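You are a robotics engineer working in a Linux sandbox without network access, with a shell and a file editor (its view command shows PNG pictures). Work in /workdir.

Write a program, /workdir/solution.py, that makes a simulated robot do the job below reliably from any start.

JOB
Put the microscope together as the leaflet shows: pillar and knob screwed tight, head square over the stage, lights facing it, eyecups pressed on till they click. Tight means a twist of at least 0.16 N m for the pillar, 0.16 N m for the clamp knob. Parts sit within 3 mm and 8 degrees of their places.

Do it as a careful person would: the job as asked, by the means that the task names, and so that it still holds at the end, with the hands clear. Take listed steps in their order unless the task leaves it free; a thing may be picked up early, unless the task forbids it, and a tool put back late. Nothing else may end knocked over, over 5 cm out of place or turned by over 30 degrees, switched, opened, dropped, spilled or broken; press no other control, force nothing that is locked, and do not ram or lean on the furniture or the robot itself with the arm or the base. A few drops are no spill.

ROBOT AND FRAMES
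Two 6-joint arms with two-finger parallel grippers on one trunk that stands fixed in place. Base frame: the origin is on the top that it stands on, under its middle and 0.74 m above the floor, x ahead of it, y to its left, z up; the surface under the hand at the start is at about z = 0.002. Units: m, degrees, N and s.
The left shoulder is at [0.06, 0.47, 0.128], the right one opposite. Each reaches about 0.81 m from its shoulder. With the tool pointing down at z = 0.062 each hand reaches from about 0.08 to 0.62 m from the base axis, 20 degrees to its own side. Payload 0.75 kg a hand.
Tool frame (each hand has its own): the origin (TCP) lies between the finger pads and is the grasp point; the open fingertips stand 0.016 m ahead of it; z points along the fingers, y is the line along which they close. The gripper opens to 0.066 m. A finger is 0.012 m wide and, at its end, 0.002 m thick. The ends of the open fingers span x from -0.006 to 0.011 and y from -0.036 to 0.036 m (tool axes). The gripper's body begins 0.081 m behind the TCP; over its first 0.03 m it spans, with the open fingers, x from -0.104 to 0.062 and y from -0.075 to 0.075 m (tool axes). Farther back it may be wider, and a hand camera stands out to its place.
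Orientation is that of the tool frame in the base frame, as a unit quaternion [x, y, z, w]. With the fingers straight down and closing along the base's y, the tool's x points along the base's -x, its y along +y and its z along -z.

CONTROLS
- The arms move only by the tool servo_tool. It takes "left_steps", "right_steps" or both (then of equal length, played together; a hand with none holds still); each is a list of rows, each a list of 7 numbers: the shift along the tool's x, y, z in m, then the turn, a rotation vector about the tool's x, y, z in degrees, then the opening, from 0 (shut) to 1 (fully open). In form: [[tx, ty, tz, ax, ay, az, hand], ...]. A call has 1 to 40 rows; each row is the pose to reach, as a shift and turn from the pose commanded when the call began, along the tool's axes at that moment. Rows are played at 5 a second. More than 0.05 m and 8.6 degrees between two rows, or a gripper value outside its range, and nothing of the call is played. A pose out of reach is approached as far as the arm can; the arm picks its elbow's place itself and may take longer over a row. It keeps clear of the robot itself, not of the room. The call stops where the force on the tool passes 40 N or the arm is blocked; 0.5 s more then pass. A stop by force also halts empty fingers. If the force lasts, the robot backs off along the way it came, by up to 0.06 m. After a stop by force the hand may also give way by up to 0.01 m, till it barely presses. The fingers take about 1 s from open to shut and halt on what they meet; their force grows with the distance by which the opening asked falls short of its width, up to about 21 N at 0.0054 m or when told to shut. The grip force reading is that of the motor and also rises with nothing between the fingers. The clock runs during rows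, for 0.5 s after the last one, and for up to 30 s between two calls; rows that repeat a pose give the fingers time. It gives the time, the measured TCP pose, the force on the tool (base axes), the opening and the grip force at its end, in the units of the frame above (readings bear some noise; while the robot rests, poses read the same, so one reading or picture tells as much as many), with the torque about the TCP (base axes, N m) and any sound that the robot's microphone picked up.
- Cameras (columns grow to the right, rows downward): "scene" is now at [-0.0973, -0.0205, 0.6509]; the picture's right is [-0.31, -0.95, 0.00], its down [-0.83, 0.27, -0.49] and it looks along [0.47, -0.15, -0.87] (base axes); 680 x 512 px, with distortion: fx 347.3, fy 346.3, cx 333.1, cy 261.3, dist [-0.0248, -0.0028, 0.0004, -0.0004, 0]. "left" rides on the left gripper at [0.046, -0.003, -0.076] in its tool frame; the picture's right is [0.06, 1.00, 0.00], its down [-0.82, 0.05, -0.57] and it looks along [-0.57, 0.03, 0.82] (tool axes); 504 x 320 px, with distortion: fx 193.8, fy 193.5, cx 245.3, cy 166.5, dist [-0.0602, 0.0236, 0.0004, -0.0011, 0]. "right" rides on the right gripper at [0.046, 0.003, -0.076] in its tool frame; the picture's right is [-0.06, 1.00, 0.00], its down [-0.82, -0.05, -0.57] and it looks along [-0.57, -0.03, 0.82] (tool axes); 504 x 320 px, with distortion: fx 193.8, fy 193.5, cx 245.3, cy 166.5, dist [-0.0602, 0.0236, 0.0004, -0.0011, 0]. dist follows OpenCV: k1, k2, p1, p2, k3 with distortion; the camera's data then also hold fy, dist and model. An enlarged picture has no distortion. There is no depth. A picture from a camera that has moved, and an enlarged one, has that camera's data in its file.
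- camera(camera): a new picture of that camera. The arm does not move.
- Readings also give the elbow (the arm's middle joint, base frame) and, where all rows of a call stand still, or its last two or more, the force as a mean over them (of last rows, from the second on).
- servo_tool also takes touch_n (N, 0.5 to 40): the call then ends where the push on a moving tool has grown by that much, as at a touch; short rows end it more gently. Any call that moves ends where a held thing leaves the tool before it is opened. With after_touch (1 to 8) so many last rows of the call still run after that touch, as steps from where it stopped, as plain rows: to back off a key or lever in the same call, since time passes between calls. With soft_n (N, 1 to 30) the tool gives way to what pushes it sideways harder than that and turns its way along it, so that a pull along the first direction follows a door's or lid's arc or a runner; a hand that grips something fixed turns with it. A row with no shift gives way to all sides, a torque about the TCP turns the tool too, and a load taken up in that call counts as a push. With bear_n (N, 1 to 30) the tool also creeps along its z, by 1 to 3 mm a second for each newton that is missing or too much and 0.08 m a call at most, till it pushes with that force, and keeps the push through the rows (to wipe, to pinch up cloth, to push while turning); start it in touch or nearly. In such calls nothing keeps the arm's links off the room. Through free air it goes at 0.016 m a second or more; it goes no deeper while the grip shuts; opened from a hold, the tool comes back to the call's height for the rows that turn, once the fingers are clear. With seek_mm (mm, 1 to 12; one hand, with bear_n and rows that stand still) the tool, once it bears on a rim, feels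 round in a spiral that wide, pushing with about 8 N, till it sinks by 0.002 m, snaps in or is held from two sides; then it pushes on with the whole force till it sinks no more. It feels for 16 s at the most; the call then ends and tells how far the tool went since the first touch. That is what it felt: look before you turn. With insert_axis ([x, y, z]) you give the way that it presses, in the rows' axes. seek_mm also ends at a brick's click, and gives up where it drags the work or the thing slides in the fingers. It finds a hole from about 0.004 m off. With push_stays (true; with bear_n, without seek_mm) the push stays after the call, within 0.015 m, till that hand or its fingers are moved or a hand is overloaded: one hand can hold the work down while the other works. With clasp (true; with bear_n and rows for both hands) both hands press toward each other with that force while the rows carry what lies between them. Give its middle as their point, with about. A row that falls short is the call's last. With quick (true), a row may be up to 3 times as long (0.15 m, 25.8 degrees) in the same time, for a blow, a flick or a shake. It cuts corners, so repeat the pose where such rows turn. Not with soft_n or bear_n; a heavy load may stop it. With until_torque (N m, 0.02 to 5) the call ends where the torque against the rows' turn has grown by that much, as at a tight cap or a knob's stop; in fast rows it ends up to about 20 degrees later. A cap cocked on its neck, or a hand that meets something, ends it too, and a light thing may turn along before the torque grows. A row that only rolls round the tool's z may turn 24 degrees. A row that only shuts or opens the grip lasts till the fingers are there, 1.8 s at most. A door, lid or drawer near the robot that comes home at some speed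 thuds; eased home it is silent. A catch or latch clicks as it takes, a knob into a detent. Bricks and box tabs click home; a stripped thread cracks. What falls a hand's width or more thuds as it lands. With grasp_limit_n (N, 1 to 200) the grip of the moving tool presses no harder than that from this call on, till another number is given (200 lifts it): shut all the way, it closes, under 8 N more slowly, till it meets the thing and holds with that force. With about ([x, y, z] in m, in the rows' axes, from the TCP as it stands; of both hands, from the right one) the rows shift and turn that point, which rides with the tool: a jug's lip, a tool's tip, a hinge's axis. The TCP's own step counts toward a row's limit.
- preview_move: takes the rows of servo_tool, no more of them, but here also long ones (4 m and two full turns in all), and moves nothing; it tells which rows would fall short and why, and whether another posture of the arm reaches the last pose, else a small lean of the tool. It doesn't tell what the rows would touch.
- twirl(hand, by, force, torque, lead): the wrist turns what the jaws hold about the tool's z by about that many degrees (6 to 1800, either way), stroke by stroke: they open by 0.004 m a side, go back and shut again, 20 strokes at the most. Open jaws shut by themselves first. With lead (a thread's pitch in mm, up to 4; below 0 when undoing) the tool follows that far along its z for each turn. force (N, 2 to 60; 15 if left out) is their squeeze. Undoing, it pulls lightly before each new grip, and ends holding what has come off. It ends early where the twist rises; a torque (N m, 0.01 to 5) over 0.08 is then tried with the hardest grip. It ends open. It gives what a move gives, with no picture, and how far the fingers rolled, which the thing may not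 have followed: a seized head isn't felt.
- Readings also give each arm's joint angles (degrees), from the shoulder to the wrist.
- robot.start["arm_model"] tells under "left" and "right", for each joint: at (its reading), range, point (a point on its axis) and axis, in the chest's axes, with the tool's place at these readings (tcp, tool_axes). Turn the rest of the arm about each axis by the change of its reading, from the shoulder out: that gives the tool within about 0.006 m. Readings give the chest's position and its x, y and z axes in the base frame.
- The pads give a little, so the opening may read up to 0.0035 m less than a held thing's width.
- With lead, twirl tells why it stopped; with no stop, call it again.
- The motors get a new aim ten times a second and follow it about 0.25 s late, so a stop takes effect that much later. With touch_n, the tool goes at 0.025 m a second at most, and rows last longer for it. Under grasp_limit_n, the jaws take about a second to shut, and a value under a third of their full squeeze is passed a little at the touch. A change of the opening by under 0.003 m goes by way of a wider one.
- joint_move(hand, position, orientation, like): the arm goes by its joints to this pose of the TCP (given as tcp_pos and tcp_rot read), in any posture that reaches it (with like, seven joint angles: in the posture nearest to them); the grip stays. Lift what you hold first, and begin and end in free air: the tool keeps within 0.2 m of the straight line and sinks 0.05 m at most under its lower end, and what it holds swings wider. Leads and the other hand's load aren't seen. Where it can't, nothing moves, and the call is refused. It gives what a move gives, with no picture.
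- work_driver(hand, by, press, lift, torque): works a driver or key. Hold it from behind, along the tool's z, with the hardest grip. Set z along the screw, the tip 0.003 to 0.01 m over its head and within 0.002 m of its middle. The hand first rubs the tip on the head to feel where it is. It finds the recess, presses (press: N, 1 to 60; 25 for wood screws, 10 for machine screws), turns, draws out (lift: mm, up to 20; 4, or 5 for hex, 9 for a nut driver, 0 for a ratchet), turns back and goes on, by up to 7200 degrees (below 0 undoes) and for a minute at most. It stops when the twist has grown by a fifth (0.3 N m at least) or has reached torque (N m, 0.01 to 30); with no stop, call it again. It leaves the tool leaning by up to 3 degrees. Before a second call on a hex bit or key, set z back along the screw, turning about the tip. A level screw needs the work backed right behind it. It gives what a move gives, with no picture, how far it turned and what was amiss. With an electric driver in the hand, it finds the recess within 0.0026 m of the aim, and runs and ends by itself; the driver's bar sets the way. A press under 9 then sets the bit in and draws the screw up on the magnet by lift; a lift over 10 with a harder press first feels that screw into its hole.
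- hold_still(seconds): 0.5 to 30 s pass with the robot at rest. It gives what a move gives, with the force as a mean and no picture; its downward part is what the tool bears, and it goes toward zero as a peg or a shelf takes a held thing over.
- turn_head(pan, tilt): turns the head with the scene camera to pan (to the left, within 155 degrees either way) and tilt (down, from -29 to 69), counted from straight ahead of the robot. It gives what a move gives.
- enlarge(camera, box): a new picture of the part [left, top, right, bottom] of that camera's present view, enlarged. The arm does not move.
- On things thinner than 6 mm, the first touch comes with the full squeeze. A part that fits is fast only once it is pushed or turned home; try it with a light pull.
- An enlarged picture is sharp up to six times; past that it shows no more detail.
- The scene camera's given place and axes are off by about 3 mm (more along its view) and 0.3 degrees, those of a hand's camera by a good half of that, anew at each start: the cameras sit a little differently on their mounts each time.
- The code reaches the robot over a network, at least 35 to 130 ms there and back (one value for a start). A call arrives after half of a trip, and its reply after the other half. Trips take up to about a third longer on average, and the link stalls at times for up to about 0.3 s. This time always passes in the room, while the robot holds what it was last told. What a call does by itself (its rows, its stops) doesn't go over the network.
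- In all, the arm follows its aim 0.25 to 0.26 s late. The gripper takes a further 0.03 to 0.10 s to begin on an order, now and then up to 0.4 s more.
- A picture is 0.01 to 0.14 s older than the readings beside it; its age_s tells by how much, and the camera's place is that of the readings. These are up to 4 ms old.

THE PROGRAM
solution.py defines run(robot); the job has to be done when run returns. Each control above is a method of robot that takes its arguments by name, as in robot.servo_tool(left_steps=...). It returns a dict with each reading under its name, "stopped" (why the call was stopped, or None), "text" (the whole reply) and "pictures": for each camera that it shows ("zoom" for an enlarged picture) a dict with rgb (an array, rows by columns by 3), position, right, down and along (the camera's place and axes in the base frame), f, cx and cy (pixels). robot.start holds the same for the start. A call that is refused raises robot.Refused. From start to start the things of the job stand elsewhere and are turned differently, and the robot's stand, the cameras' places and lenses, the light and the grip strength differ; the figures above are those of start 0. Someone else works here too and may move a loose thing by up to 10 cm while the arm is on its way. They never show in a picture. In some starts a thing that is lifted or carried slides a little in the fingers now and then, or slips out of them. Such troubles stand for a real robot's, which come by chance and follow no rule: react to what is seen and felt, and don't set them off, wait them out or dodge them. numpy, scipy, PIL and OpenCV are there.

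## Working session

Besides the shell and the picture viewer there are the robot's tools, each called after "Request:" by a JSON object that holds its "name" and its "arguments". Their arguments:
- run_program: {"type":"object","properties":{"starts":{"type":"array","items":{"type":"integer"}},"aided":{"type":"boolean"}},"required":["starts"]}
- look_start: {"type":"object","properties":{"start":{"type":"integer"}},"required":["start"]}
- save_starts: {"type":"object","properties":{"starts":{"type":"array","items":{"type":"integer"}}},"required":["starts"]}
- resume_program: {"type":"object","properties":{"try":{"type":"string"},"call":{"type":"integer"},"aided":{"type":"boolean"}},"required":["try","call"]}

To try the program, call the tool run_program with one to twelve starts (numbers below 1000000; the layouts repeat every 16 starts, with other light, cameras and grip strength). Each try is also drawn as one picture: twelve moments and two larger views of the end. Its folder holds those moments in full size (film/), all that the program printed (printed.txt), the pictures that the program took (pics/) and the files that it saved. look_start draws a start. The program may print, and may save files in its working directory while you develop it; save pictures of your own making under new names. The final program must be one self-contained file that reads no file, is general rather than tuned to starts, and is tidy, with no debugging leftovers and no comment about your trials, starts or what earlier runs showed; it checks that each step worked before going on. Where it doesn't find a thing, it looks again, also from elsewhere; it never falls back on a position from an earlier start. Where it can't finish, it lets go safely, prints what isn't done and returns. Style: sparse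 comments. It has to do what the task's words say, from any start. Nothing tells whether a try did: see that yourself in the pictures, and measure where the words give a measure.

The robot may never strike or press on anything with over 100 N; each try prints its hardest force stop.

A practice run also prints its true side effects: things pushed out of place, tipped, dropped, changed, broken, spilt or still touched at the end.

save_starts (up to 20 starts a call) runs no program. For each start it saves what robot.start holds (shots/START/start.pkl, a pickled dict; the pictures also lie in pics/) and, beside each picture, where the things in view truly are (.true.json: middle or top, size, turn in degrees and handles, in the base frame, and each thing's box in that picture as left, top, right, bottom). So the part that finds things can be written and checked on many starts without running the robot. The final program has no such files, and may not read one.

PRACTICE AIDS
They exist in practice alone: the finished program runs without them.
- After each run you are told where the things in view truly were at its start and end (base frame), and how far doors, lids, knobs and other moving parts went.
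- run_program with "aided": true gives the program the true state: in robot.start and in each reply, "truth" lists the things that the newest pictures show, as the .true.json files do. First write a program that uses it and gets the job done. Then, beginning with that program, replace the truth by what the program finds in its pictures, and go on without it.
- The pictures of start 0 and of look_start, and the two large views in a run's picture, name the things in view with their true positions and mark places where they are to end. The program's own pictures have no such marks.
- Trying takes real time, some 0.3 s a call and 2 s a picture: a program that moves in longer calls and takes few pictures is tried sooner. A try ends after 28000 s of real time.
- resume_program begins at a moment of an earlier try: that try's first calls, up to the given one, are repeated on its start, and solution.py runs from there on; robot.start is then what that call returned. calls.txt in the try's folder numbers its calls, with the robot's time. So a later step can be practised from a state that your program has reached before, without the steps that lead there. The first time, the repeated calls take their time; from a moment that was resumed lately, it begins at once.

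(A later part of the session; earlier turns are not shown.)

```bash
cd /workdir; cat src/e_view.py src/f_scan.py
```

```text
# ---------------------------------------------------------------- pictures

def ramp(x, zero, one):
    return np.clip((x - zero) / (one - zero), 0, 1)


def camera_pose(picture):
    u, _, vt = np.linalg.svd(np.column_stack([picture['right'], picture['down'], picture['along']]))
    return pose(u @ vt, picture['position'])


def white_of(picture):
    rgb = picture['rgb'][::3, ::3].reshape(-1, 3).astype(float)
    grey = rgb[np.ptp(rgb, axis=1) < 0.17 * rgb.max(1)]
    level_ = grey.sum(1)
    return np.median(grey[level_ > 0.85 * np.percentile(level_, 97)], axis=0)


def likeness(rgb):
    """How well white-balanced colours fit each of the materials, from 0 to 1."""
    r, g, b = rgb[..., 0], rgb[..., 1], rgb[..., 2]
    high, low = np.maximum(np.maximum(r, g), b), np.minimum(np.minimum(r, g), b)
    tint = (high - low) / (high + 0.1)
    black = ramp(high, 0.58, 0.36) * ramp(high - low, 0.15, 0.07)
    blue = ramp((b - r) / (b + 0.1), 0.1, 0.22) * ramp((b - g) / (b + 0.1), 0.0, 0.08)
    steel = ramp(high, 0.15, 0.3) * (0.4 + 0.6 * ramp(tint, 0.5, 0.3))
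    white = ramp(high, 0.3, 0.5) * ramp(tint, 0.4, 0.25)
    grey = ramp(high, 0.75, 0.55) * ramp(high - low, 0.14, 0.07)
    wood = ramp((r - b) / (r + 0.1), 0.2, 0.35)
    return np.stack([blue, black, grey, wood, white, steel, black, np.ones_like(r)], -1)


def view_of(picture, camera, white):
    rgb, f, centre = picture['rgb'], picture['f'], vec(picture['cx'], picture['cy'])
    if picture.get('dist') is not None:
        lens = [np.array([[f, 0, centre[0]], [0, fy, centre[1]], [0, 0, 1]]) for fy in (picture.get('fy', f), f)]
        rgb = cv2.undistort(rgb, lens[0], np.asarray(picture['dist'], float), None, lens[1])
    return View(cv2.GaussianBlur((rgb / white).astype(np.float32), (0, 0), 0.7), f, centre, camera)


class View:
    """A white-balanced picture without distortion, and the camera that took it."""

    def __init__(self, rgb, f, centre, camera):
        self.rgb, self.f, self.centre, self.camera = rgb, f, centre, camera
        self.K = np.array([[f, 0, centre[0]], [0, f, centre[1]], [0, 0, 1]])
        self.size, self.robot_then = vec(rgb.shape[1], rgb.shape[0]), None

    @property
    def eye(self):
        return self.camera.T[:3, 3]

    def scene(self, body, others):
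        """The body and what may hide it; an earlier picture shows the robot as it stood then."""
        if self.robot_then:
            others = [b for b in others if b.kind] + self.robot_then
        return [body] + [b for b in others if b is not body]

    def project(self, points):
        c = apply(inv(self.camera.T), points)
        return self.centre + self.f * c[..., :2] / np.maximum(c[..., 2:], 1e-3)

    def rays(self, pixels):
        xy = (pixels - self.centre) / self.f
        return unit(np.concatenate([xy, np.ones_like(xy[..., :1])], -1)) @ self.camera.T[:3, :3].T

    def shows(self, pixels, border=3):
        return np.all((pixels >= border) & (pixels < self.size - 1 - border), -1)

    def sample(self, pixels):
        p = pixels.astype(np.float32)
        return cv2.remap(self.rgb, p[..., 0], p[..., 1], cv2.INTER_LINEAR, borderMode=cv2.BORDER_REPLICATE)

    def scale(self, point):
        """Pixels to the metre at that point."""
        return self.f / max(apply(inv(self.camera.T), point)[2], 0.02)


class Outline:
    """Points on the edges of a body that a view should show, with the material on either side."""

    def __init__(self, view, body, others=(), spacing=6.0, most=350):
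        self.view, self.body = view, body
        T, eye, mesh = body.T, view.eye, body.mesh
        edges = mesh.outline(apply(inv(T), eye))
        ends = apply(T, mesh.points[edges])
        pixels = view.project(ends)
        ahead = np.all((ends - eye) @ view.camera.T[:3, 2] > 0.01, 1)
        ahead &= np.all((pixels.max(1) > 0) & (pixels.min(1) < view.size), 1)
        along = pixels[:, 1] - pixels[:, 0]
        length = np.minimum(np.linalg.norm(along, axis=1), view.size[0]) * ahead
        total = np.r_[0, np.cumsum(length)]
        marks = np.arange(0.5, total[-1], max(spacing, total[-1] / most))
        k = np.searchsorted(total, marks) - 1
        share = ((marks - total[k]) / length[k])[:, None]
        points = ends[k, 0] * (1 - share) + ends[k, 1] * share
        at, normal = view.project(points), unit(along[k]) @ np.array([[0, 1], [-1, 0]])
        rays = view.rays(np.concatenate([at, at - 1.5 * normal, at + 1.5 * normal]))
        depth, colour, face, who = (a.reshape((3, -1) + a.shape[1:]) for a in cast(view.scene(body, others), eye, rays))
        distance = np.linalg.norm(points - eye, axis=1)
        keep = view.shows(at) & (depth[0] > distance - 0.6 * MM)
        keep &= np.all((who[1:] <= 0) | (depth[1:] > distance - 3 * MM), 0)
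        same = colour[1] == colour[2]
        with np.errstate(invalid='ignore'):
            smooth = (np.sum(face[1] * face[2], 1) > 0.85) & (np.abs(depth[1] - depth[2]) < 3 * MM)
        keep &= ~(same & (smooth | (colour[1] == NOTHING)))
        self.edges, self.share = edges[k][keep], share[keep]
        self.local, self.at, self.normal = apply(inv(T), points[keep]), at[keep], normal[keep]
        self.sides = np.where(colour[1:, keep] == ROBOT, BLACK, colour[1:, keep])
        self.faint = self.sides[0] == self.sides[1]
        self.outward = ((who[1] == 0) * 1.0 - (who[2] == 0))[keep]

    def search(self, reach):
        """Finds up to four likely edges along each point's normal."""
        steps = np.arange(-int(reach) - 4, int(reach) + 5)
        n = len(self.at)
        self.offsets, self.weights = np.zeros((n, 4)), np.zeros((n, 4))
        if not n:
            return
        line = self.at[:, None] + steps[:, None] * self.normal[:, None]
        side = self.normal[:, None, ::-1] * vec(-1.2, 1.2)
        rgb = (self.view.sample(line - side) + self.view.sample(line) + self.view.sample(line + side)) / 3
        slope = np.linalg.norm(rgb[:, 2:] - rgb[:, :-2], axis=2)
        before, here, after = slope[:, 1:-3], slope[:, 2:-2], slope[:, 3:-1]
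        i, j = np.nonzero((here > before) & (here >= after) & self.view.shows(line[:, 3:-3], 1))
        a, b = (rgb[i, j] + rgb[i, j + 1]) / 2, (rgb[i, j + 5] + rgb[i, j + 6]) / 2
        weight = np.zeros(here.shape)
        weight[i, j] = edge_weight(a, b, here[i, j], self.sides[0][i], self.sides[1][i])
        offset = steps[3:-3] + 0.5 * (before - after) / np.minimum(before - 2 * here + after, -1e-6)
        best = np.argsort(-weight * np.exp(-0.3 * (steps[3:-3] / reach) ** 2), 1)[:, :4]
        self.offsets, self.weights = np.take_along_axis(offset, best, 1), np.take_along_axis(weight, best, 1)

    def match(self, width):
        """Each point's way to its edge in pixels, and the trust in it."""
        now = np.sum((self.view.project(apply(self.body.T, self.local)) - self.at) * self.normal, 1)
        way = self.offsets - now[:, None]
        w = self.weights ** 2 * np.exp(-0.5 * (way / width) ** 2)
        total = w.sum(1)
        return (w * way).sum(1) / (total + 1e-9), total / (total + 0.15) * np.where(self.faint, 0.4, 1)

    def support(self, width):
        """How many of the clear edge points were found, and how many there are."""
        return ramp(self.match(width)[1][~self.faint], 0.1, 0.6).sum(), int((~self.faint).sum())


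def edge_weight(a, b, slope, first, second):
    k = np.arange(len(a))
    like_a, like_b = likeness(a), likeness(b)
    same = first == second
    contrast = slope / (0.25 + (a + b).mean(1) / 2)
    weight = ramp(contrast, 0.015, np.where(same, 0.15, 0.25)) ** 0.7
    weight *= (0.1 + 0.9 * like_a[k, first]) * (0.1 + 0.9 * like_b[k, second])
    rise = (b - a).mean(1) / (slope + 1e-6)
    dark = (first == BLACK) * 1.0 - (second == BLACK)
    weight *= np.where(dark == 0, 1, ramp(rise * dark, -0.1, 0.25))
    for material in (BLUE, BLACK, WOOD):
        weight *= 1 - 0.6 * ~same * ((first == material) * like_b[:, material] + (second == material) * like_a[:, material])
    return weight


def slopes(outline, bodies):
    """Pixels that each outline point moves along its normal, for a shift and turn of each body."""
    view = outline.view
    C = view.camera.T
    points = apply(outline.body.T, outline.local)
    c = apply(inv(C), points)
    n = outline.normal
    g = np.column_stack([n, -np.sum(n * c[:, :2], 1) / c[:, 2]]) * (view.f / c[:, 2:]) @ C[:3, :3].T
    J = np.zeros((len(points), 6 * len(bodies)))
    for k, body in enumerate(bodies):
        sign = outline.body.rides_on(body) * 1.0 - view.camera.rides_on(body)
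        if sign:
            J[:, 6 * k:6 * k + 6] = sign * np.column_stack([g, np.cross(points - body.T[:3, 3], g)])
    return J


def doubt(mm, degrees, axes=None, pivot=np.zeros(3)):
    """Information matrix of a pose known to so many mm and degrees, along the axes and about a pivot off its origin."""
    sigma = np.r_[np.broadcast_to(mm, 3) * MM, np.radians(np.broadcast_to(degrees, 3))]
    A = np.kron(np.eye(2), np.eye(3) if axes is None else axes[:3, :3])
    A[3:] += np.cross(pivot, A[:3].T).T
    return A @ np.diag(sigma ** -2.0) @ A.T


def fit(views, bodies, free, others=(), reaches=(6, 2.5, 1.2), priors=None, most=350):
    """Moves the free bodies (a dict of their information matrices) till the outlines lie on the pictures' edges.

    Reaches are in mm. Returns the share of the outlines that was found, and the covariance of the free poses."""
    movers = list(free)
    start = {b: (priors or {}).get(b, b.local) for b in movers}
    scene = list(bodies) + [b for b in others if b not in bodies]
    for reach in reaches:
        outlines = [Outline(v, b, scene, most=most) for v in views for b in bodies]
        for o in outlines:
            o.scale = o.view.scale(o.body.middle) * MM
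            o.reach = float(np.clip(reach * o.scale, 3, 70))
            o.search(o.reach)
        for width in (0.6, 0.5, 0.4, 0.3, 0.25, 0.2):
            H, rhs = np.zeros((6 * len(movers),) * 2), np.zeros(6 * len(movers))
            for k, b in enumerate(movers):
                s = slice(6 * k, 6 * k + 6)
                H[s, s] = free[b]
                rhs[s] = free[b] @ gap(b.T, start[b] if b.parent is None else b.parent.T @ start[b])
            for o in outlines:
                if len(o.at):
                    blur = max(width * o.reach, 0.9)
                    way, trust = o.match(blur)
                    J = slopes(o, movers)
                    w = trust / (1.0 + (0.3 * o.scale) ** 2 + (0.7 * blur) ** 2)
                    swell = w * o.outward / np.sqrt(w @ o.outward ** 2 + (0.3 + 0.15 * o.scale) ** -2)
                    H += J.T @ (J * w[:, None]) - np.outer(swell @ J, swell @ J)
                    rhs += J.T @ (w * way) - (swell @ J) * (swell @ way)
            step = np.linalg.solve(H, rhs) if movers else ()
            locals_ = []
            for k, b in enumerate(movers):
                T = moved(b.T, step[6 * k:6 * k + 6])
                locals_.append(T if b.parent is None else inv(b.parent.T) @ T)
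            for b, local in zip(movers, locals_):
                b.local = local
    found, sought = np.sum([o.support(max(1.2, 0.35 * o.scale)) for o in outlines], 0)
    return found / (sought + 5), np.linalg.inv(H)


# ---------------------------------------------------------------- finding parts

MAP_SCALE = 1100
DOWN = np.column_stack([-EY, -EX, -EZ])


def map_of(views, area):
    """The views of one camera, joined as if it had looked straight down at the area (x0, x1, y0, y1)."""
    x0, x1, y0, y1 = area
    eye = views[0].eye
    size = int((y1 - y0) * MAP_SCALE), int((x1 - x0) * MAP_SCALE)
    top = View(np.zeros((size[1], size[0], 3), np.float32), eye[2] * MAP_SCALE,
               vec(y1 - eye[1], x1 - eye[0]) * MAP_SCALE, Body(local=pose(DOWN, eye)))
    top.seen = np.zeros(size[::-1], bool)
    for view in views:
        H = view.K @ view.camera.T[:3, :3].T @ DOWN @ np.linalg.inv(top.K)
        rgb, seen = (cv2.warpPerspective(a, H, size, flags=cv2.INTER_LINEAR | cv2.WARP_INVERSE_MAP)
                     for a in (view.rgb, np.ones(view.rgb.shape[:2], np.float32)))
        seen = seen > 0.999
        top.rgb[seen] = rgb[seen]
        top.seen |= seen
    return top


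def edge_maps(top):
    """For each material and each of 16 directions, how well an edge of it shows near each pixel."""
    gx, gy = (cv2.Sobel(top.rgb, -1, *d) / 4 for d in ((1, 0), (0, 1)))
    xx, yy, xy = (np.sum(a * b, 2) for a, b in ((gx, gx), (gy, gy), (gx, gy)))
    slope = np.sqrt((xx + yy + np.hypot(xx - yy, 2 * xy)) / 2) * cv2.erode(top.seen.astype(np.uint8), np.ones((7, 7)))
    v, u = np.nonzero(slope > 0.04)
    turn = np.arctan2(2 * xy[v, u], (xx - yy)[v, u]) / 2
    at, normal = np.column_stack([u, v]), np.column_stack([np.cos(turn), np.sin(turn)])
    pick = lambda a, k: a[tuple(np.clip(np.round(at + k * normal), 0, top.size - 1).astype(int).T[::-1])]
    ridge = slope[v, u] >= np.maximum(pick(slope, 1), pick(slope, -1))
    sides = pick(top.rgb, -2.3)[ridge], pick(top.rgb, 2.3)[ridge]
    v, u, turn = v[ridge], u[ridge], turn[ridge] * 8 / np.pi
    maps = np.zeros((ROBOT, 16) + slope.shape, np.uint8)
    for material in range(ROBOT):
        for flip in (0, 1):
            weight = edge_weight(sides[flip], sides[1 - flip], slope[v, u], np.full(len(v), material), np.full(len(v), NOTHING))
            for k in (-1, 0, 1):
                way = np.round(turn).astype(int) + k
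                maps[material, (way + 8 * flip) % 16, v, u] = 255 * weight * ramp(np.abs(way - turn), 1.6, 0.7)
        for layer in maps[material]:
            layer[:] = np.maximum(cv2.dilate(layer, np.ones((3, 3))), cv2.dilate(layer, np.ones((7, 7))) // 4 * 3)
    return maps


def scan(top, maps, kind, ups, area, floor, most):
    """The likeliest poses of a part in the area, from laying its outline over the edge maps."""
    mesh, eye = MESHES[kind], top.eye
    step = 0.003 if mesh.radius < 0.05 else 0.004
    x, y = np.meshgrid(np.arange(area[0], area[1], step), np.arange(area[2], area[3], step))
    spots = ((eye[1] - y) + 1j * (eye[0] - x)).ravel().astype(np.complex64)
    probe = View(np.empty((4000, 4000, 0)), top.f, vec(2000, 2000), top.camera)
    height, width = maps.shape[2:]
    band = np.round(np.abs(spots) / (0.25 * eye[2]) - 0.5)
    found = []
    for up in ups:
        still = kind in ROUND and abs(up[2]) == 1
        yaws = [0] if still else np.linspace(0, 360, int(np.clip(900 * mesh.radius, 24, 80)), endpoint=False)
        for b in np.unique(band):
            radius, here = (b + 0.5) * 0.25 * eye[2], spots[band == b]
            far, outward = np.abs(here), here / (np.abs(here) + 1e-9)
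            turn = np.angle(here) * 8 / np.pi
            for yaw in yaws:
                body = Body(mesh, resting(kind, up, yaw, eye[:2] - (0, radius), floor))
                o = Outline(probe, body, spacing=3, most=120)
                k = np.flatnonzero(~o.faint)
                k = k[np.argsort(np.arange(len(k)) * 0.618 % 1)]
                points = apply(body.T, o.local[k]) - eye
                offset = (-points[:, 1] - radius - 1j * points[:, 0]).astype(np.complex64)
                gain = (-top.f / points[:, 2]).astype(np.float32)
                way = np.arctan2(o.normal[k, 1], o.normal[k, 0]) * 8 / np.pi + 8 * (o.sides[0, k] > o.sides[1, k]) + 32.5
                material = o.sides[:, k].min(0)
                alive, total = np.arange(len(here)), np.zeros(len(here))
                for part, need in ((slice(0, 5), 0.25), (slice(5, 16), 0.35), (slice(16, None), 0.4)):
                    p = (far[alive, None] + offset[part]) * gain[part] * outward[alive, None]
                    u = np.clip(p.real + top.centre[0] + 0.5, 0, width - 1).astype(int)
                    v = np.clip(p.imag + top.centre[1] + 0.5, 0, height - 1).astype(int)
                    total[alive] += maps[material[part], (turn[alive, None] + way[part]).astype(int) & 15, v, u].sum(1)
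                    alive = alive[total[alive] > need * 255 * min(part.stop or len(k), len(k))]
                for i in alive[np.argsort(-total[alive])[:40]]:
                    found.append((total[i] / 255 / len(k), up, yaw - turn[i] * 22.5, eye[:2] - (here[i].imag, here[i].real)))
    poses = []
    for _, up, yaw, at in sorted(found, key=lambda f: -f[0])[:1500]:
        T = resting(kind, up, yaw, at, floor)
        if all(apart(kind, T, other) > 0.012 for other in poses):
            poses.append(T)
            if len(poses) == most:
                break
    return poses


def apart(kind, A, B):
    """How far the farthest point of a part moves from one pose to the other."""
    points = MESHES[kind].points[::7]
    if kind in ROUND:
        points = points * EZ
    return float(np.linalg.norm(apply(A, points) - apply(B, points), axis=1).max())


def colour_share(view, body, others):
    """How much of the body's visible surface has its proper colour, and how much of it is in view."""
    points = apply(body.T, body.mesh.skin[::max(1, len(body.mesh.skin) // 300)])
    at = view.project(points)
    rays = view.rays(at)
    _, colour, _, who = cast(view.scene(body, others), view.eye, rays)
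    mine = (who == 0) & view.shows(at)
    if not mine.any():
        return 0.0, 0.0
    return float(likeness(view.sample(at[None, mine])[0])[np.arange(mine.sum()), colour[mine]].mean()), float(mine.mean())


def quality(view, body, others):
    """From 0 to 1: how well the view bears out that the body is where it is thought to be."""
    o = Outline(view, body, others, spacing=4)
    if len(o.at) < 12:
        return 0.0
    width = max(1.2, 0.4 * view.scale(body.middle) * MM)
    o.search(3 * width)
    found = ramp(o.match(width)[1] / np.where(o.faint, 0.4, 1), 0.1, 0.7)
    weight = np.where(o.faint, 0.3, 1)
    colours, visible = colour_share(view, body, others)
    return float(found @ weight / (weight.sum() + 2) * ramp(colours, 0.3, 0.85) * ramp(visible, -0.5, 0.6))


def lying_doubt(body):
    """What is known of a part's pose from its lying on the table, or on something low."""
    if abs(body.T[2, 2]) < 0.9:
        along = unit(body.T[:3, 2] * (1, 1, 0) + 1e-6)
        return doubt((6, 6, 2), (25, 6, 20), np.column_stack([along, np.cross(EZ, along), EZ]))
    tilt = 1.5 if body.kind in ROUND else 0.3
    return doubt((6, 6, 0.7), (tilt, tilt, 20))


def detect(top, wanted, known, area, ups=USUAL, floor=0.001, guesses=()):
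    """Bodies for the wanted kinds, the plainest ones first."""
    maps, offers = edge_maps(top), []
    for kind in dict.fromkeys(wanted):
        poses = scan(top, maps, kind, ups.get(kind, []), area, floor, 24 if kind == 'light' else 8)
        for T in poses + [T for k, T in guesses if k == kind]:
            body = Body(MESHES[kind], T, kind=kind)
            fit([top], [body], {body: lying_doubt(body)}, known, (4, 2.5, 1.5), most=150)
            offers.append(body)
    wanted, bodies = list(wanted), []
    while offers:
        others = known + bodies
        scores = [quality(top, b, others) for b in offers]
        best = offers[int(np.argmax([s * (1 + 2 * b.mesh.radius) for s, b in zip(scores, offers)]))]
        best.score = scores[offers.index(best)]
        if best.score < 0.45:
            break
        offers.remove(best)
        if not any(overlap(best, b) for b in others):
            bodies.append(best)
            wanted.remove(best.kind)
        offers = [b for b in offers if b.kind in wanted]
    return bodies


def overlap(a, b):
    """Whether two bodies claim the same room."""
    if norm(a.middle - b.middle) > a.mesh.radius + b.mesh.radius:
        return False
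    if a.mesh.radius > b.mesh.radius:
        a, b = b, a
    near = cKDTree(apply(b.T, b.mesh.skin)).query(apply(a.T, a.mesh.skin))[0]
    return np.mean(near < 0.004) > (0.3 if a.kind != 'light' or b.kind == 'light' else 0.5)
```

```bash
cd /workdir; cat src/h_plan.py
```

```text
# ---------------------------------------------------------------- planning

TABLE, TIP, STEEPEST = 0.002, 16.0, 62
FINGER_DOTS = [np.vstack([p[p[:, 2] > -0.02], q[q[:, 2] <= -0.02]]) for p, q in ((m.skin, m.dots(6 * MM)) for m in FINGERS)]
PALM_DOTS = PALM.dots(11 * MM)
ROBOT_DOTS = Mesh(
    piece([(50, 0), (50, 20), (28, 20), (28, 600)], ROBOT),
    *[piece([(105, 0), (105, 25), (68, 25), (68, 170), (0, 170)], ROBOT, shift(1000 * p * (1, 1, 0))) for p in SHOULDER.values()]).dots(6 * MM)

# Where each part may be pinched: the point (mm), the width there, the way across, how far the tips may pass the point, and a cost.
PINCHES = {
    'plate': [((0, 0, 6), 59.6, EY, (3.0,), 0)],
    'light': [((0, 0, z), 15.6, EX, (7.0, 4.5, 2.5), cost) for z, cost in ((23, 0), (27, 0.15), (19, 0.3))]
    + [((0, 0, 45), 5.6, EX, (4.5, 2.5), 3), ((0, 0, 4), 9.5, EX, (4.5, 2.5), 3.5)],
    'pillar': [((0, 0, 83), 30, EY, (13.0,), 0), ((0, 0, 62), 30, EY, (10.0, 7.0), 0.15)],
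    'bracket': [((0, 74, 30), 31.6, EX, (10.0,), 0), ((0, 60, 22), 42.4, EZ, (10.0,), 3)],
    'knob': [((0, 0, 17.5), 33.2, EY, (10.0,), 0)],
    'head': [((0, 0, 66), 55, EY, (6.5,), 0), ((0, 0, 30), 48.6, EX, (8.0,), 3)],
    'eyepiece': [((0, 0, 27), 29.4, EY, (6.0,), 0)],
    'eyecup': [((0, 0, 14), 38, EY, (8.0,), 0)],
}
SCREWED = ('pillar', 'knob')
MAKESHIFT = 3


class Grasp:
    def __init__(self, mesh, point, width, closing, lean, depth, cost, play):
        self.point, self.closing, self.lean, self.depth, self.cost = vec(*point), closing, lean, depth, cost
        self.width, self.opening = width * MM, min(width * MM + play, WIDEST)
        self.tool = self.frame(closing)
        x, _, z = apply(inv(self.tool), mesh.points).T
        self.standoff = max(0.04, 0.03 - z[np.abs(x) < 0.022].min(initial=0))

    def frame(self, closing):
        R = tool_axes(rot(closing, self.lean) @ (EX if abs(closing[2]) == 1 else -EZ), closing)
        return pose(R, (self.point - R @ (0.3, 0, TIP - self.depth)) * MM)

    def tool_at(self, part):
        """The tool's pose for the part as it now lies, with the fingertips clear of what it lies on."""
        closing = self.closing
        if part.kind in ROUND + ('light',) and abs(part.T[2, 2]) < 0.9:
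            across = unit(np.cross(part.T[2, :3], EZ))
            closing = across * np.sign(across @ closing)
        T = part.T @ self.frame(closing)
        short = lowest(part) + 1.5 * MM - apply(T, finger_dots(self.opening))[:, 2].min()
        return backed(T, max(short, 0) / -T[2, 2])


def lowest(body):
    return apply(body.T, body.mesh.points)[:, 2].min()


def grasps(part, cramped=False):
    """The ways to hold a part as it lies; the cramped ones open less and take it anywhere."""
    def closings(way):
        if part.kind == 'light':
            across = unit(np.cross(part.T[2, :3], EZ))
            return [across, -across] if part.T[2, 2] < 0.9 else [level(a) for a in range(0, 360, 45)]
        return [way] if part.kind in ROUND else [way, -way]

    options = [Grasp(part.mesh, point, width, closing, lean, depth, cost + 0.25 * k + 0.6 * (play < 0.016), play)
               for point, width, way, depths, cost in PINCHES[part.kind] if cramped or cost < MAKESHIFT
               for k, depth in enumerate(depths) for closing in closings(way) for play in (0.016, 0.009)[:1 + cramped]
               for lean in np.arange(-180, 180, 15 if cramped else 7.5)]
    tree = cKDTree(part.mesh.skin)

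    def fits(grasp):
        hand = np.vstack([finger_dots(grasp.width + extra) for extra in (0.005, 0.016)] + [PALM_DOTS])
        hand = np.vstack([apply(backed(grasp.tool, d), hand) for d in (0, 0.012, 0.024)])
        hand = hand[np.all((hand > tree.mins - 2 * MM) & (hand < tree.maxes + 2 * MM), 1)]
        return tree.query(hand, distance_upper_bound=2 * MM)[0].min(initial=1) > 1.6 * MM

    downs = [-T[2, :3] for T in twins(part.kind, part.T)[:2]]
    return [g for g in options if min(abs(g.lean) - 30, *(angle(g.tool[:3, 2], down) for down in downs)) < STEEPEST and fits(g)]


def finger_dots(width):
    return np.vstack([dots + sign * EY * width / 2 for dots, sign in zip(FINGER_DOTS, (1, -1))])


def twins(kind, T):
    """The poses in which a part looks just the same."""
    if kind not in ROUND:
        return [T, T @ pose(rot(EZ, 180))] if kind == 'head' else [T]
    if abs(T[2, 2]) > 0.9:
        return [T @ pose(rot(EZ, a)) for a in range(0, 360, 15)]
    return [T @ pose(rot(EZ, heading(T[2, :3]) + a)) for a in (0, 180)]


def backed(T, distance):
    return T @ shift(0, 0, -distance)


def raised(T, height):
    return shift(0, 0, height) @ T


class Room:
    """Tells how far a hand and its load stay from everything else."""

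    def __init__(self, bodies, walls, watcher, shunned=()):
        self.watcher, self.shunned = watcher, shunned
        dots = np.vstack([walls, ROBOT_DOTS] + [apply(b.T, b.mesh.skin) for b in bodies])
        self.tree, roof = cKDTree(dots, 32, balanced_tree=False), np.full((256, 256), -1.0)
        np.maximum.at(roof, self.cells(dots), dots[:, 2])
        self.roofs = {k: cv2.dilate(roof, np.ones((2 * k + 1,) * 2)) for k in (2, 3, 9, 16)}

    @staticmethod
    def cells(points):
        return tuple((points[:, :2].T * 100 + 128).astype(int))

    def free(self, points, cm=3):
        """The least distance from the points to anything, up to so many cm."""
        most = cm / 100
        points = points[points[:, 2] < self.roofs[cm][self.cells(points)] + most]
        for some in points[::12], points:
            most = self.tree.query(some, distance_upper_bound=most)[0].min(initial=most)
        return most

    def around(self, arm, q, widths, floor=TABLE):
        """The clearance of the fingers, and of the rest of the arm."""
        T, places, _ = chain(arm.side, q + arm.error[:6])
        T = moved(T, arm.error[6:])
        fingers, palm = apply(T, np.vstack([finger_dots(w) for w in widths])), apply(T, PALM_DOTS)
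        forearm = self.free(np.linspace(places[2], places[3], 10), 9) - 0.05
        return (self.free(fingers, 2) if fingers[:, 2].min() > floor + 1.4 * MM else 0.0,
                min(self.free(palm, 3) - 0.004, palm[:, 2].min() - TABLE, forearm))


def posture_costs(arm, grasp, poses):
    """How awkward it is for the arm to hold a part in these poses."""
    T = poses @ grasp.tool
    tilt = np.degrees(np.arccos(np.clip(-T[..., 2, 2], -1, 1)))
    if tilt.min() > STEEPEST:
        return tilt + np.inf
    q = arm.reach(np.array([T, backed(T, grasp.standoff), raised(T, 0.045)]), 6)
    cost = (tilt / 40) ** 2 + 0.3 * (q[0, ..., 3] / 90) ** 2 + 0.3 * (q[0, ..., 5] / 150) ** 4
    cost += 3 * ramp(q[..., 4].min(0), 35, 10) + 3 * ramp(q[..., 2].min(0), 40, 15)
    return np.where((tilt < STEEPEST) & (np.ptp(q, axis=0).max(-1) < 45), cost, np.inf)


class Site:
    """The poses that a part may have at one end of a move, and what it costs an arm to hold it there."""

    def __init__(self, room, part, poses):
        self.room, self.poses = room, np.array(poses)
        self.floor, self.bounds, self.costs = lowest(Body(part.mesh, poses[0])), {}, {}

    def postures(self, arm, grasp):
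        if (arm, grasp) not in self.bounds:
            self.bounds[arm, grasp] = posture_costs(arm, grasp, self.poses)
        return self.bounds[arm, grasp]

    def crowding(self, arm, grasp, T):
        stances = [(T, (grasp.opening, (grasp.opening + grasp.width) / 2, grasp.width))]
        stances += [(way(T, d), (grasp.opening,)) for way, far in ((backed, grasp.standoff), (raised, 0.035)) for d in (0.015, far)]
        fingers = rest = np.inf
        for P, widths in stances:
            q = arm.joints(P)
            fingers, rest = np.minimum((fingers, rest), (0, 0) if q is None else self.room.around(arm, q, widths, self.floor))
            if fingers < 1.8 * MM or rest < 6 * MM:
                return np.inf
        sights = apply(T, np.array([[x, y, 0.012] for x in (-0.012, 0.012) for y in (-0.012, 0.012)]))
        hidden = np.mean(cast([Body(PALM, T)], self.room.watcher, unit(sights - self.room.watcher))[3] >= 0)
        failed = sum(norm(d[:3]) < 0.02 and norm(d[3:]) < 0.5 for d in (gap(T, P) for P in self.room.shunned))
        return 3 * ramp(fingers, 8 * MM, 1 * MM) ** 2 + 3 * ramp(rest, 22 * MM, 5 * MM) ** 2 + 0.8 * hidden + 1.5 * failed

    def best(self, arm, grasp):
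        """The least cost, and the part's pose for it."""
        if (arm, grasp) not in self.costs:
            bounds, best = self.postures(arm, grasp), (np.inf, None)
            for k in np.argsort(bounds):
                if bounds[k] >= best[0] - 0.1:
                    break
                best = min(best, (bounds[k] + self.crowding(arm, grasp, self.poses[k] @ grasp.tool), self.poses[k]), key=lambda b: b[0])
            self.costs[arm, grasp] = best
        return self.costs[arm, grasp]


class Anywhere:
    """The site of a part that is in the hand already, or that has no further goal."""

    def postures(self, arm, grasp):
        return np.zeros(1)

    def best(self, arm, grasp):
        return 0.0, None


class Move:
    def __init__(self, cost=np.inf, arm=None, grasp=None, start=None, end=None):
        self.cost, self.arm, self.grasp, self.start, self.end = cost, arm, grasp, start, end


def best_move(start, end, holds, limit=np.inf):
    """The cheapest of the holds (an arm and a grasp each) for taking a part from one site to the other."""
    best = Move(limit)
    holds = [hold for hold in holds if start.postures(*hold).min() < limit]
    bounds = [hold[1].cost + start.postures(*hold).min() + end.postures(*hold).min() for hold in holds]
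    for k in np.argsort(bounds):
        if bounds[k] >= best.cost - 0.1:
            break
        arm, grasp = holds[k]
        first, A = start.best(arm, grasp)
        if grasp.cost + first + end.postures(arm, grasp).min() < best.cost:
            second, B = end.best(arm, grasp)
            best = min(best, Move(grasp.cost + first + second, arm, grasp, A, B), key=lambda m: m.cost)
    return best if best.arm else Move()


def best_detour(room, part, start, end, stops, holds_in, holds_out, limit=30):
    """The cost of the cheapest way by one of the stops (a cost and its poses each), and the move to that stop."""
    if not stops:
        return np.inf, Move()
    poses = np.array([T for _, twin in stops for T in twin])
    firsts = np.cumsum([0] + [len(twin) for _, twin in stops[:-1]])
    bounds, usable = np.array([cost for cost, _ in stops]), []
    for site, holds in (start, holds_in), (end, holds_out):
        bound = np.full(len(stops), np.inf)
        usable.append([])
        for arm, grasp in sorted(holds, key=lambda hold: hold[1].cost + site.postures(*hold).min()):
            if site.postures(arm, grasp).min() < limit:
                here = grasp.cost + np.minimum.reduceat(posture_costs(arm, grasp, poses), firsts)
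                if np.any(here + site.postures(arm, grasp).min() < np.minimum(bound + 1, limit)) and site.best(arm, grasp)[0] < limit:
                    bound = np.minimum(bound, here + site.best(arm, grasp)[0])
                    usable[-1].append((arm, grasp))
        bounds = bounds + bound
    best = (limit, Move())
    for k in np.argsort(bounds)[:60]:
        if bounds[k] >= best[0] - 0.5:
            break
        stop, left = Site(room, part, stops[k][1]), best[0] - stops[k][0]
        onward = best_move(stop, end, usable[1], left).cost
        first = best_move(start, stop, usable[0], left - onward)
        if first.arm:
            best = (stops[k][0] + first.cost + onward, first)
    return best if best[1].arm else (np.inf, Move())


def lying_up(part):
    """What will point up when the part is put on its side, much as it lies."""
    up = part.T[2, :3] * (1, 1, 0) if part.kind == 'light' else EX
    ups = [unit(up + 1e-9) * np.cos(a) + EZ * np.sin(a) for a in np.radians(np.arange(-25, 26))]
    return min(ups, key=lambda u: part.mesh.middle * EZ @ u - (part.mesh.points @ u).min())


def route(room, arm, T, load):
    """Joint stations from where the arm is to a pose, lifted as far as it takes to pass everything."""
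    end, best = arm.joints(T), (0.0, None)
    if end is None:
        raise Trouble(f'the {arm.side} arm does not reach')

    def above(P, height):
        Q = raised(P, max(height - P[2, 3], 0))
        inward = unit((SHOULDER[arm.side] - P[:3, 3]) * (1, 1, 0))
        for pull in np.arange(0, 0.2, 0.02):
            q = arm.joints(shift(inward * pull) @ Q)
            if q is not None and q[2] > 22 or pull == 0 and height <= P[2, 3]:
                return q
        return None

    def clearance(q):
        clear = min(room.around(arm, q, (max(arm.opening, arm.width),)))
        P = arm.true(q)
        points = apply(P, np.vstack([load, [0, arm.width / 2, TIP * MM]]))
        return min(clear, room.free(points), points[:, 2].min() - TABLE)

    ends = [(arm.T, clearance(arm.q)), (T, clearance(end))]
    for height in np.r_[0, np.arange(min(arm.T[2, 3], T[2, 3]) + 0.03, 0.45, 0.035)]:
        stations = [arm.q, above(arm.T, height), above(T, height), end]
        if any(q is None for q in stations) or max(np.abs(stations[k] - stations[k + 1]).max() for k in (0, 2)) > 100:
            continue
        share = 1.0
        for q in arm.paced(stations, 0.02):
            place = arm.true(q)[:3, 3]
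            need = min([0.018] + [0.7 * clear + 0.2 * norm(place - P[:3, 3]) for P, clear in ends])
            share = min(share, clearance(q) / max(need, 1e-4))
            if share < best[0]:
                break
        if share >= 1:
            return stations
        best = max(best, (share, stations), key=lambda b: b[0])
    if best[0] < 0.5:
        raise Trouble(f'the {arm.side} arm has no clear way')
    return best[1]
```

```bash
cd /workdir; cat src/i_bench.py
```

```text
# ---------------------------------------------------------------- seeing the bench

AREA = (0.04, 0.62, -0.6, 0.27)
SIGHT = (0.02, 0.76, -0.68, 0.36)
PARK = {'left': (0.27, 0.45, 0.3), 'right': (0.27, -0.56, 0.3)}
LOOKOUTS = [('right', 0.24, -0.46), ('right', 0.44, -0.42), ('right', 0.2, -0.22), ('left', 0.26, 0.2), ('right', 0.42, -0.16)]
BASE_DOUBT = doubt((1, 1, 0.1), (0.05, 0.05, 0.5))


class Lost(Trouble):
    def __init__(self, part, how='is not where it was'):
        super().__init__(f'the {part.kind} {how}')
        self.part = part


def pointing_down(side, place):
    place = vec(*place)
    return pose(tool_axes(-EZ, level(heading(place - SHOULDER[side]) + 90)), place)


def corners(body):
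    return apply(body.T, body.mesh.points[::5])


def blot(image, top, bodies):
    for body in bodies:
        hull = cv2.convexHull(top.project(apply(body.T, body.mesh.points)).astype(np.int32))
        cv2.fillConvexPoly(image, hull, 0)
        cv2.polylines(image, [hull], True, 0, 9)
    return image


def leaflet_dots(top, bodies):
    """Points on the sheets that lean against the wall, and on the wall behind them."""
    rgb = top.rgb
    paper = (np.ptp(rgb, axis=2) < 0.2 * rgb.max(2)).astype(np.uint8)
    paper = cv2.morphologyEx(paper, cv2.MORPH_CLOSE, np.ones((9, 9)))
    paper = blot(paper, top, [b for b in bodies if b.kind in ('base', 'head', 'bracket', 'pillar')])
    paper = cv2.morphologyEx(paper, cv2.MORPH_OPEN, np.ones((60, 50)))
    labels = cv2.connectedComponents(paper)[1]
    paper = np.isin(labels, labels[0][labels[0] > 0])
    paper[int((SIGHT[1] - 0.36) * MAP_SCALE):] = False
    u = np.arange(0, paper.shape[1], 5)
    u = u[paper[:, u].any(0)]
    if not len(u):
        return np.zeros((0, 3))
    feet = np.column_stack([SIGHT[1] - (len(paper) - paper[::-1, u].argmax(0)) / MAP_SCALE, SIGHT[3] - u / MAP_SCALE, 0 * u])
    sheets = feet[:, None] + np.linspace(0, 1, 60)[:, None] * vec(0.16, 0, 0.27)
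    wall = np.stack(np.meshgrid(np.percentile(feet[:, 0], 50) + 0.16, np.arange(-0.7, 0.5, 0.01), np.arange(0, 0.6, 0.01)), -1)
    return np.vstack([sheets.reshape(-1, 3), wall.reshape(-1, 3)])


def bare_spots(top, bodies):
    """Places on the table, each with the distance to the nearest edge that is not one of these bodies'."""
    smooth = cv2.GaussianBlur(top.rgb, (0, 0), 1.2)
    slope = np.linalg.norm(np.dstack([cv2.Sobel(smooth, -1, *d) for d in ((1, 0), (0, 1))]), axis=2)
    plain = (blot(slope, top, bodies) < 0.25) & top.seen
    clear = cv2.distanceTransform(plain.astype(np.uint8), cv2.DIST_L2, 5) / MAP_SCALE
    places = np.array([(x, y, 0) for x in np.arange(0.1, 0.5, 0.02) for y in np.arange(-0.5, 0.11, 0.02)])
    u, v = top.project(places).astype(int).T
    return places, clear[v, u]


class Bench:
    """Keeps track of the parts and the hands by what the cameras show."""

    def __init__(self, robot):
        self.robot = robot
        self.arms = {side: Arm(robot, side) for side in ('right', 'left')}
        self.missing = [Body(MESHES[kind], kind=kind) for kind, n in COUNT.items() for _ in range(n)]
        self.base = self.missing[0]
        self.parts, self.inspected, self.shunned, self.walls, self.scene = [], [], [], np.zeros((0, 3)), None

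    def loose(self):
        return [p for p in self.parts if p.parent is None and p.kind in PINCHES]

    def room(self, *without):
        return Room([p for p in self.parts if p not in without], self.walls, self.scene.T[:3, 3], self.shunned)

    def robot_bodies(self):
        return [b for arm in self.arms.values() for b in [arm.hand] + arm.fingers]

    def carry(self, arm, T):
        load = apply(arm.held.local, arm.held.mesh.skin[::3]) if arm.held else np.zeros((0, 3))
        arm.follow(arm.paced(route(self.room(arm.held), arm, T, load), 0.03 if arm.held else 0.04))

    def park(self, arm):
        T = pointing_down(arm.side, PARK[arm.side])
        if norm(arm.T[:3, 3] - T[:3, 3]) > 0.05:
            self.carry(arm, T)

    def take_turn(self, arm):
        for other in self.arms.values():
            if other is not arm:
                self.park(other)
        if not arm.calibrated:
            self.calibrate(arm)

    def chart(self):
        views = [self.scene.view(balance=not self.parts)]
        x0, x1, y0, y1 = AREA
        box = zoom_box(views[0], np.array([[x, y, z] for x in (x0, x1) for y in (y0, y1) for z in (0, 0.1)]), 0)
        return views + self.scene.tiles(box, 3, 3)

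    def survey(self):
        """Clears the view, finds the parts, and corrects the scene camera's place by them."""
        for arm in self.arms.values():
            out = arm.T[:3, 3] - SHOULDER[arm.side]
            lifted = SHOULDER[arm.side] * (1, 1, 0) + level(heading(out)) * min(norm(out[:2]), 0.38) + EZ * max(0.3, arm.T[2, 3])
            stations = [arm.near(pointing_down(arm.side, p)) for p in (lifted, PARK[arm.side])]
            arm.follow(arm.paced([arm.q] + stations, 0.04))
        for pan, tilt in (-22, 56), (-32, 52), (-12, 60):
            self.robot.turn_head(pan=pan, tilt=tilt)
            self.scene = Eye(self.robot, 'scene', self.robot.camera(camera='scene')['pictures']['scene'])
            views = self.chart()
            top = map_of(views, SIGHT)
            self.find(top, AREA)
            if self.base in self.parts:
                break
        else:
            raise Trouble('the base was not found')
        free = {p: lying_doubt(p) for p in self.parts}
        free[self.base], free[self.scene] = doubt((6, 6, 0.1), (0.05, 0.05, 5)), doubt(4, 0.4)
        fit(views[1:] + self.scene.zoom(corners(self.base)), self.parts, free, reaches=(3, 2, 1.2, 1))
        top = map_of(views, SIGHT)
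        self.find_all(top)
        self.walls, self.spots = leaflet_dots(top, self.parts), bare_spots(top, self.parts)

    def find(self, top, area, **how):
        """Takes up those of the missing parts that the map shows."""
        wanted = [p for p in self.missing if p.parent is None]
        if wanted:
            for body in detect(top, [p.kind for p in wanted], self.parts + self.robot_bodies(), area, **how):
                part = next(p for p in self.missing if p.kind == body.kind and p.parent is None)
                part.T = resting('base', EZ, heading(body.T[:3, 0]), body.middle, TABLE) if part is self.base else body.T
                self.parts += [p for p in self.missing if p.rides_on(part)]
                self.missing = [p for p in self.missing if p not in self.parts]

    def find_all(self, top, area=SIGHT):
        """Looks for the missing parts where they were, as they usually stand, as they lie after a fall, and on the base."""
        self.find(top, area, guesses=self.guesses())
        self.find(top, area, ups=FALLEN)
        if self.base in self.parts:
            x, y, _ = self.base.middle
            ups = {kind: USUAL[kind] + FALLEN.get(kind, []) for kind in PINCHES}
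            self.find(top, (x - 0.1, x + 0.1, y - 0.1, y + 0.1), ups=ups, floor=0.021)

    def guesses(self):
        return [(p.kind, p.T) for p in self.missing if p.local[:3, 3].any()]

    def forget(self, part):
        part.attach(None)
        self.missing += [p for p in self.parts if p.rides_on(part)]
        self.parts = [p for p in self.parts if p not in self.missing]
        self.inspected = [p for p in self.inspected if p in self.parts]

    def strays(self, view, least, parts):
        """The parts that the view should show plainly, but does not."""
        others = self.parts + [b for arm in self.arms.values() for b in arm.links()]
        return [p for p in parts if colour_share(view, p, others)[1] > (0.3 if p is self.base else 0.8) and quality(view, p, others) < least]

    def watch(self):
        for part in self.strays(self.scene.view(), 0.3, self.loose() + [self.base]):
            raise Lost(part)

    def review(self):
        """Looks the bench over again, and finds the parts that are no longer where they were."""
        for arm in self.arms.values():
            self.park(arm)
        top = map_of(self.chart(), SIGHT)
        for group in [self.base], [p for p in self.parts + self.missing if p is not self.base]:
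            group = [p for p in group if p in self.parts and p.parent not in self.robot_bodies()]
            for part in self.strays(top, 1.0, group):
                if part.parent is None and part not in self.inspected:
                    fit([top], [part], {part: 4 * (BASE_DOUBT / 10 if part is self.base else lying_doubt(part))}, self.parts, (3, 1.5))
            for part in self.strays(top, 0.5, group):
                self.forget(part)
            if self.base in self.missing:
                kept, self.missing = [p for p in self.missing if not p.rides_on(self.base)], [p for p in self.missing if p.rides_on(self.base)]
                self.find(top, SIGHT, guesses=self.guesses())
                self.missing += kept
        self.find_all(top)
        self.spots = bare_spots(top, self.parts)

    def search(self, kind):
        """Looks for a part with the hands' cameras, from one place after another."""
        part = next(p for p in self.missing if p.kind == kind)
        aim = part.middle if part.local[:3, 3].any() else vec(0.35, -0.15, 0)
        for side, x, y in sorted(LOOKOUTS, key=lambda at: abs(norm(aim[:2] - at[1:]) - 0.22)):
            arm = self.arms[side]
            T = pose(tool_axes(-EZ, level(heading(aim - (x, y, 0)) + 90)), (x, y, 0.3))
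            if arm.held or arm.joints(T) is None:
                continue
            self.take_turn(arm)
            arm.opening = WIDEST
            self.carry(arm, T)
            views = [arm.eye.view()]
            views += arm.eye.tiles([0, 0, *views[0].size], 2, 2)
            self.align(arm, views[0])
            self.find_all(map_of(views, SIGHT))
            if sum(p.kind == kind for p in self.missing) == 0 or part in self.parts:
                return
        raise Trouble(f'the {kind} is nowhere to be seen')

    def calibrate(self, arm):
        """Finds where the hand truly is, from over the table, and where its camera sits on it."""
        aim = self.base.middle if arm.side == 'right' else vec(0.24, 0.1, 0)
        arm.opening = WIDEST
        self.carry(arm, pointing_down(arm.side, aim * (1, 1, 0) + (0, -0.04 if arm.side == 'right' else 0.04, 0.24)))
        wide = arm.eye.view(balance=True)
        tips = np.vstack([apply(f.T, np.array([[0, 0, 0.016], [0, 0, -0.02]])) for f in arm.fingers])
        fit(arm.eye.zoom(tips, 25), arm.fingers, {arm.eye: doubt(1.5, 0.1)}, reaches=(3, 2, 1))
        covariance = self.align(arm, wide)[1]
        if covariance is None:
            raise Trouble(f'the {arm.side} camera does not show the parts')
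        arm.learn(covariance)
        arm.calibrated = True

    def sight(self, arm, views, landmarks, subjects, reaches, priors):
        """Fits the hand and the subjects, allowing for small errors in the landmarks' places."""
        loose = {b: doubt(2, 2) if b.kind == 'light' else doubt(0.8, 0.5) for b in landmarks if b not in subjects and b is not self.base}
        kept = {b: b.local for b in loose}
        share, covariance = fit(views, [b for b in dict.fromkeys([*subjects, *landmarks]) if b.mesh], {arm.hand: arm.doubt()} | subjects | loose,
                                self.parts + self.robot_bodies(), reaches, priors, most=160)
        for b, local in kept.items():
            b.local = local
        return share, covariance[:6, :6]

    def align(self, arm, view):
        """Corrects the hand's pose by all that its camera shows."""
        shown = [p for p in self.parts if not p.rides_on(arm.hand) and view.shows(view.project(p.middle), -40)]
        prior, best = arm.T, (0.0, arm.T, None)
        root, chance = np.linalg.cholesky(np.linalg.inv(arm.doubt())), np.random.default_rng(0)
        reaches = (10, 5, 2.5, 1.5) if arm.calibrated else (25, 15, 8, 4, 2)
        for attempt in range(12 if shown else 0):
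            arm.hand.T = moved(prior, root @ chance.normal(size=6) * (attempt > 0))
            share, covariance = self.sight(arm, [view], shown, {}, reaches, {arm.hand: prior})
            best = max(best, (share, arm.T, covariance), key=lambda b: b[0])
            if best[0] > (0.6 if arm.calibrated else 0.7) - 0.02 * attempt:
                break
        arm.hand.T = best[1] if best[0] > 0.35 else prior
        return shown, best[2] if best[0] > 0.35 else None

    def portrait(self, part):
        """The scene camera's view of a resting part, for use when a hand hides it."""
        views = self.scene.zoom(corners(part), 14)
        for view in views:
            view.robot_then = [Body(b.mesh, b.T) for arm in self.arms.values() for b in arm.links()]
        return views

    def inspect(self, part):
        """Finds how high a part lies, by looking at it from a second place."""
        for arm in sorted(self.arms.values(), key=lambda arm: norm(part.middle - SHOULDER[arm.side]) + 0.15 * (arm.side == 'left')):
            out = (part.middle - SHOULDER[arm.side]) * (1, 1, 0)
            T = pointing_down(arm.side, SHOULDER[arm.side] * (1, 1, 0) + unit(out) * np.clip(norm(out) - 0.04, 0.2, 0.47) + EZ * 0.2)
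            if arm.joints(T) is not None:
                self.take_turn(arm)
                earlier = self.portrait(part)
                self.carry(arm, T)
                self.look(arm, {part: lying_doubt(part) / 9}, corners(part), earlier)
                break
        self.inspected.append(part)

    def look(self, arm, subjects, focus, earlier=None, least=0.45):
        """Fits the hand and the subjects (a dict of their information matrices) to close views of the focus points."""
        wide = arm.eye.view()
        close = arm.eye.zoom(focus, 25)
        far = self.scene.zoom(focus, 14) if earlier is None else earlier
        priors = {b: b.local for b in [arm.hand, self.scene, *subjects]}
        shown = self.align(arm, wide)[0]
        others = self.parts + self.robot_bodies()
        fit([wide] + far, list(subjects), subjects, others, (8, 5, 3), priors)
        views = [wide] + close + far
        parallax = {self.scene: doubt(0.1, 0.1, pivot=self.base.middle - self.scene.T[:3, 3])} if far else {}
        covariance = self.sight(arm, views, shown, subjects | parallax, (3, 1.8, 1), priors)[1]
        scores = {b: max(quality(v, b, others) for v in views if not v.robot_then) for b in subjects}
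        if min(scores.values()) < least:
            for b, local in priors.items():
                b.local = local
            raise Lost(min(scores, key=scores.get))
        arm.learn(covariance)
        return scores
```

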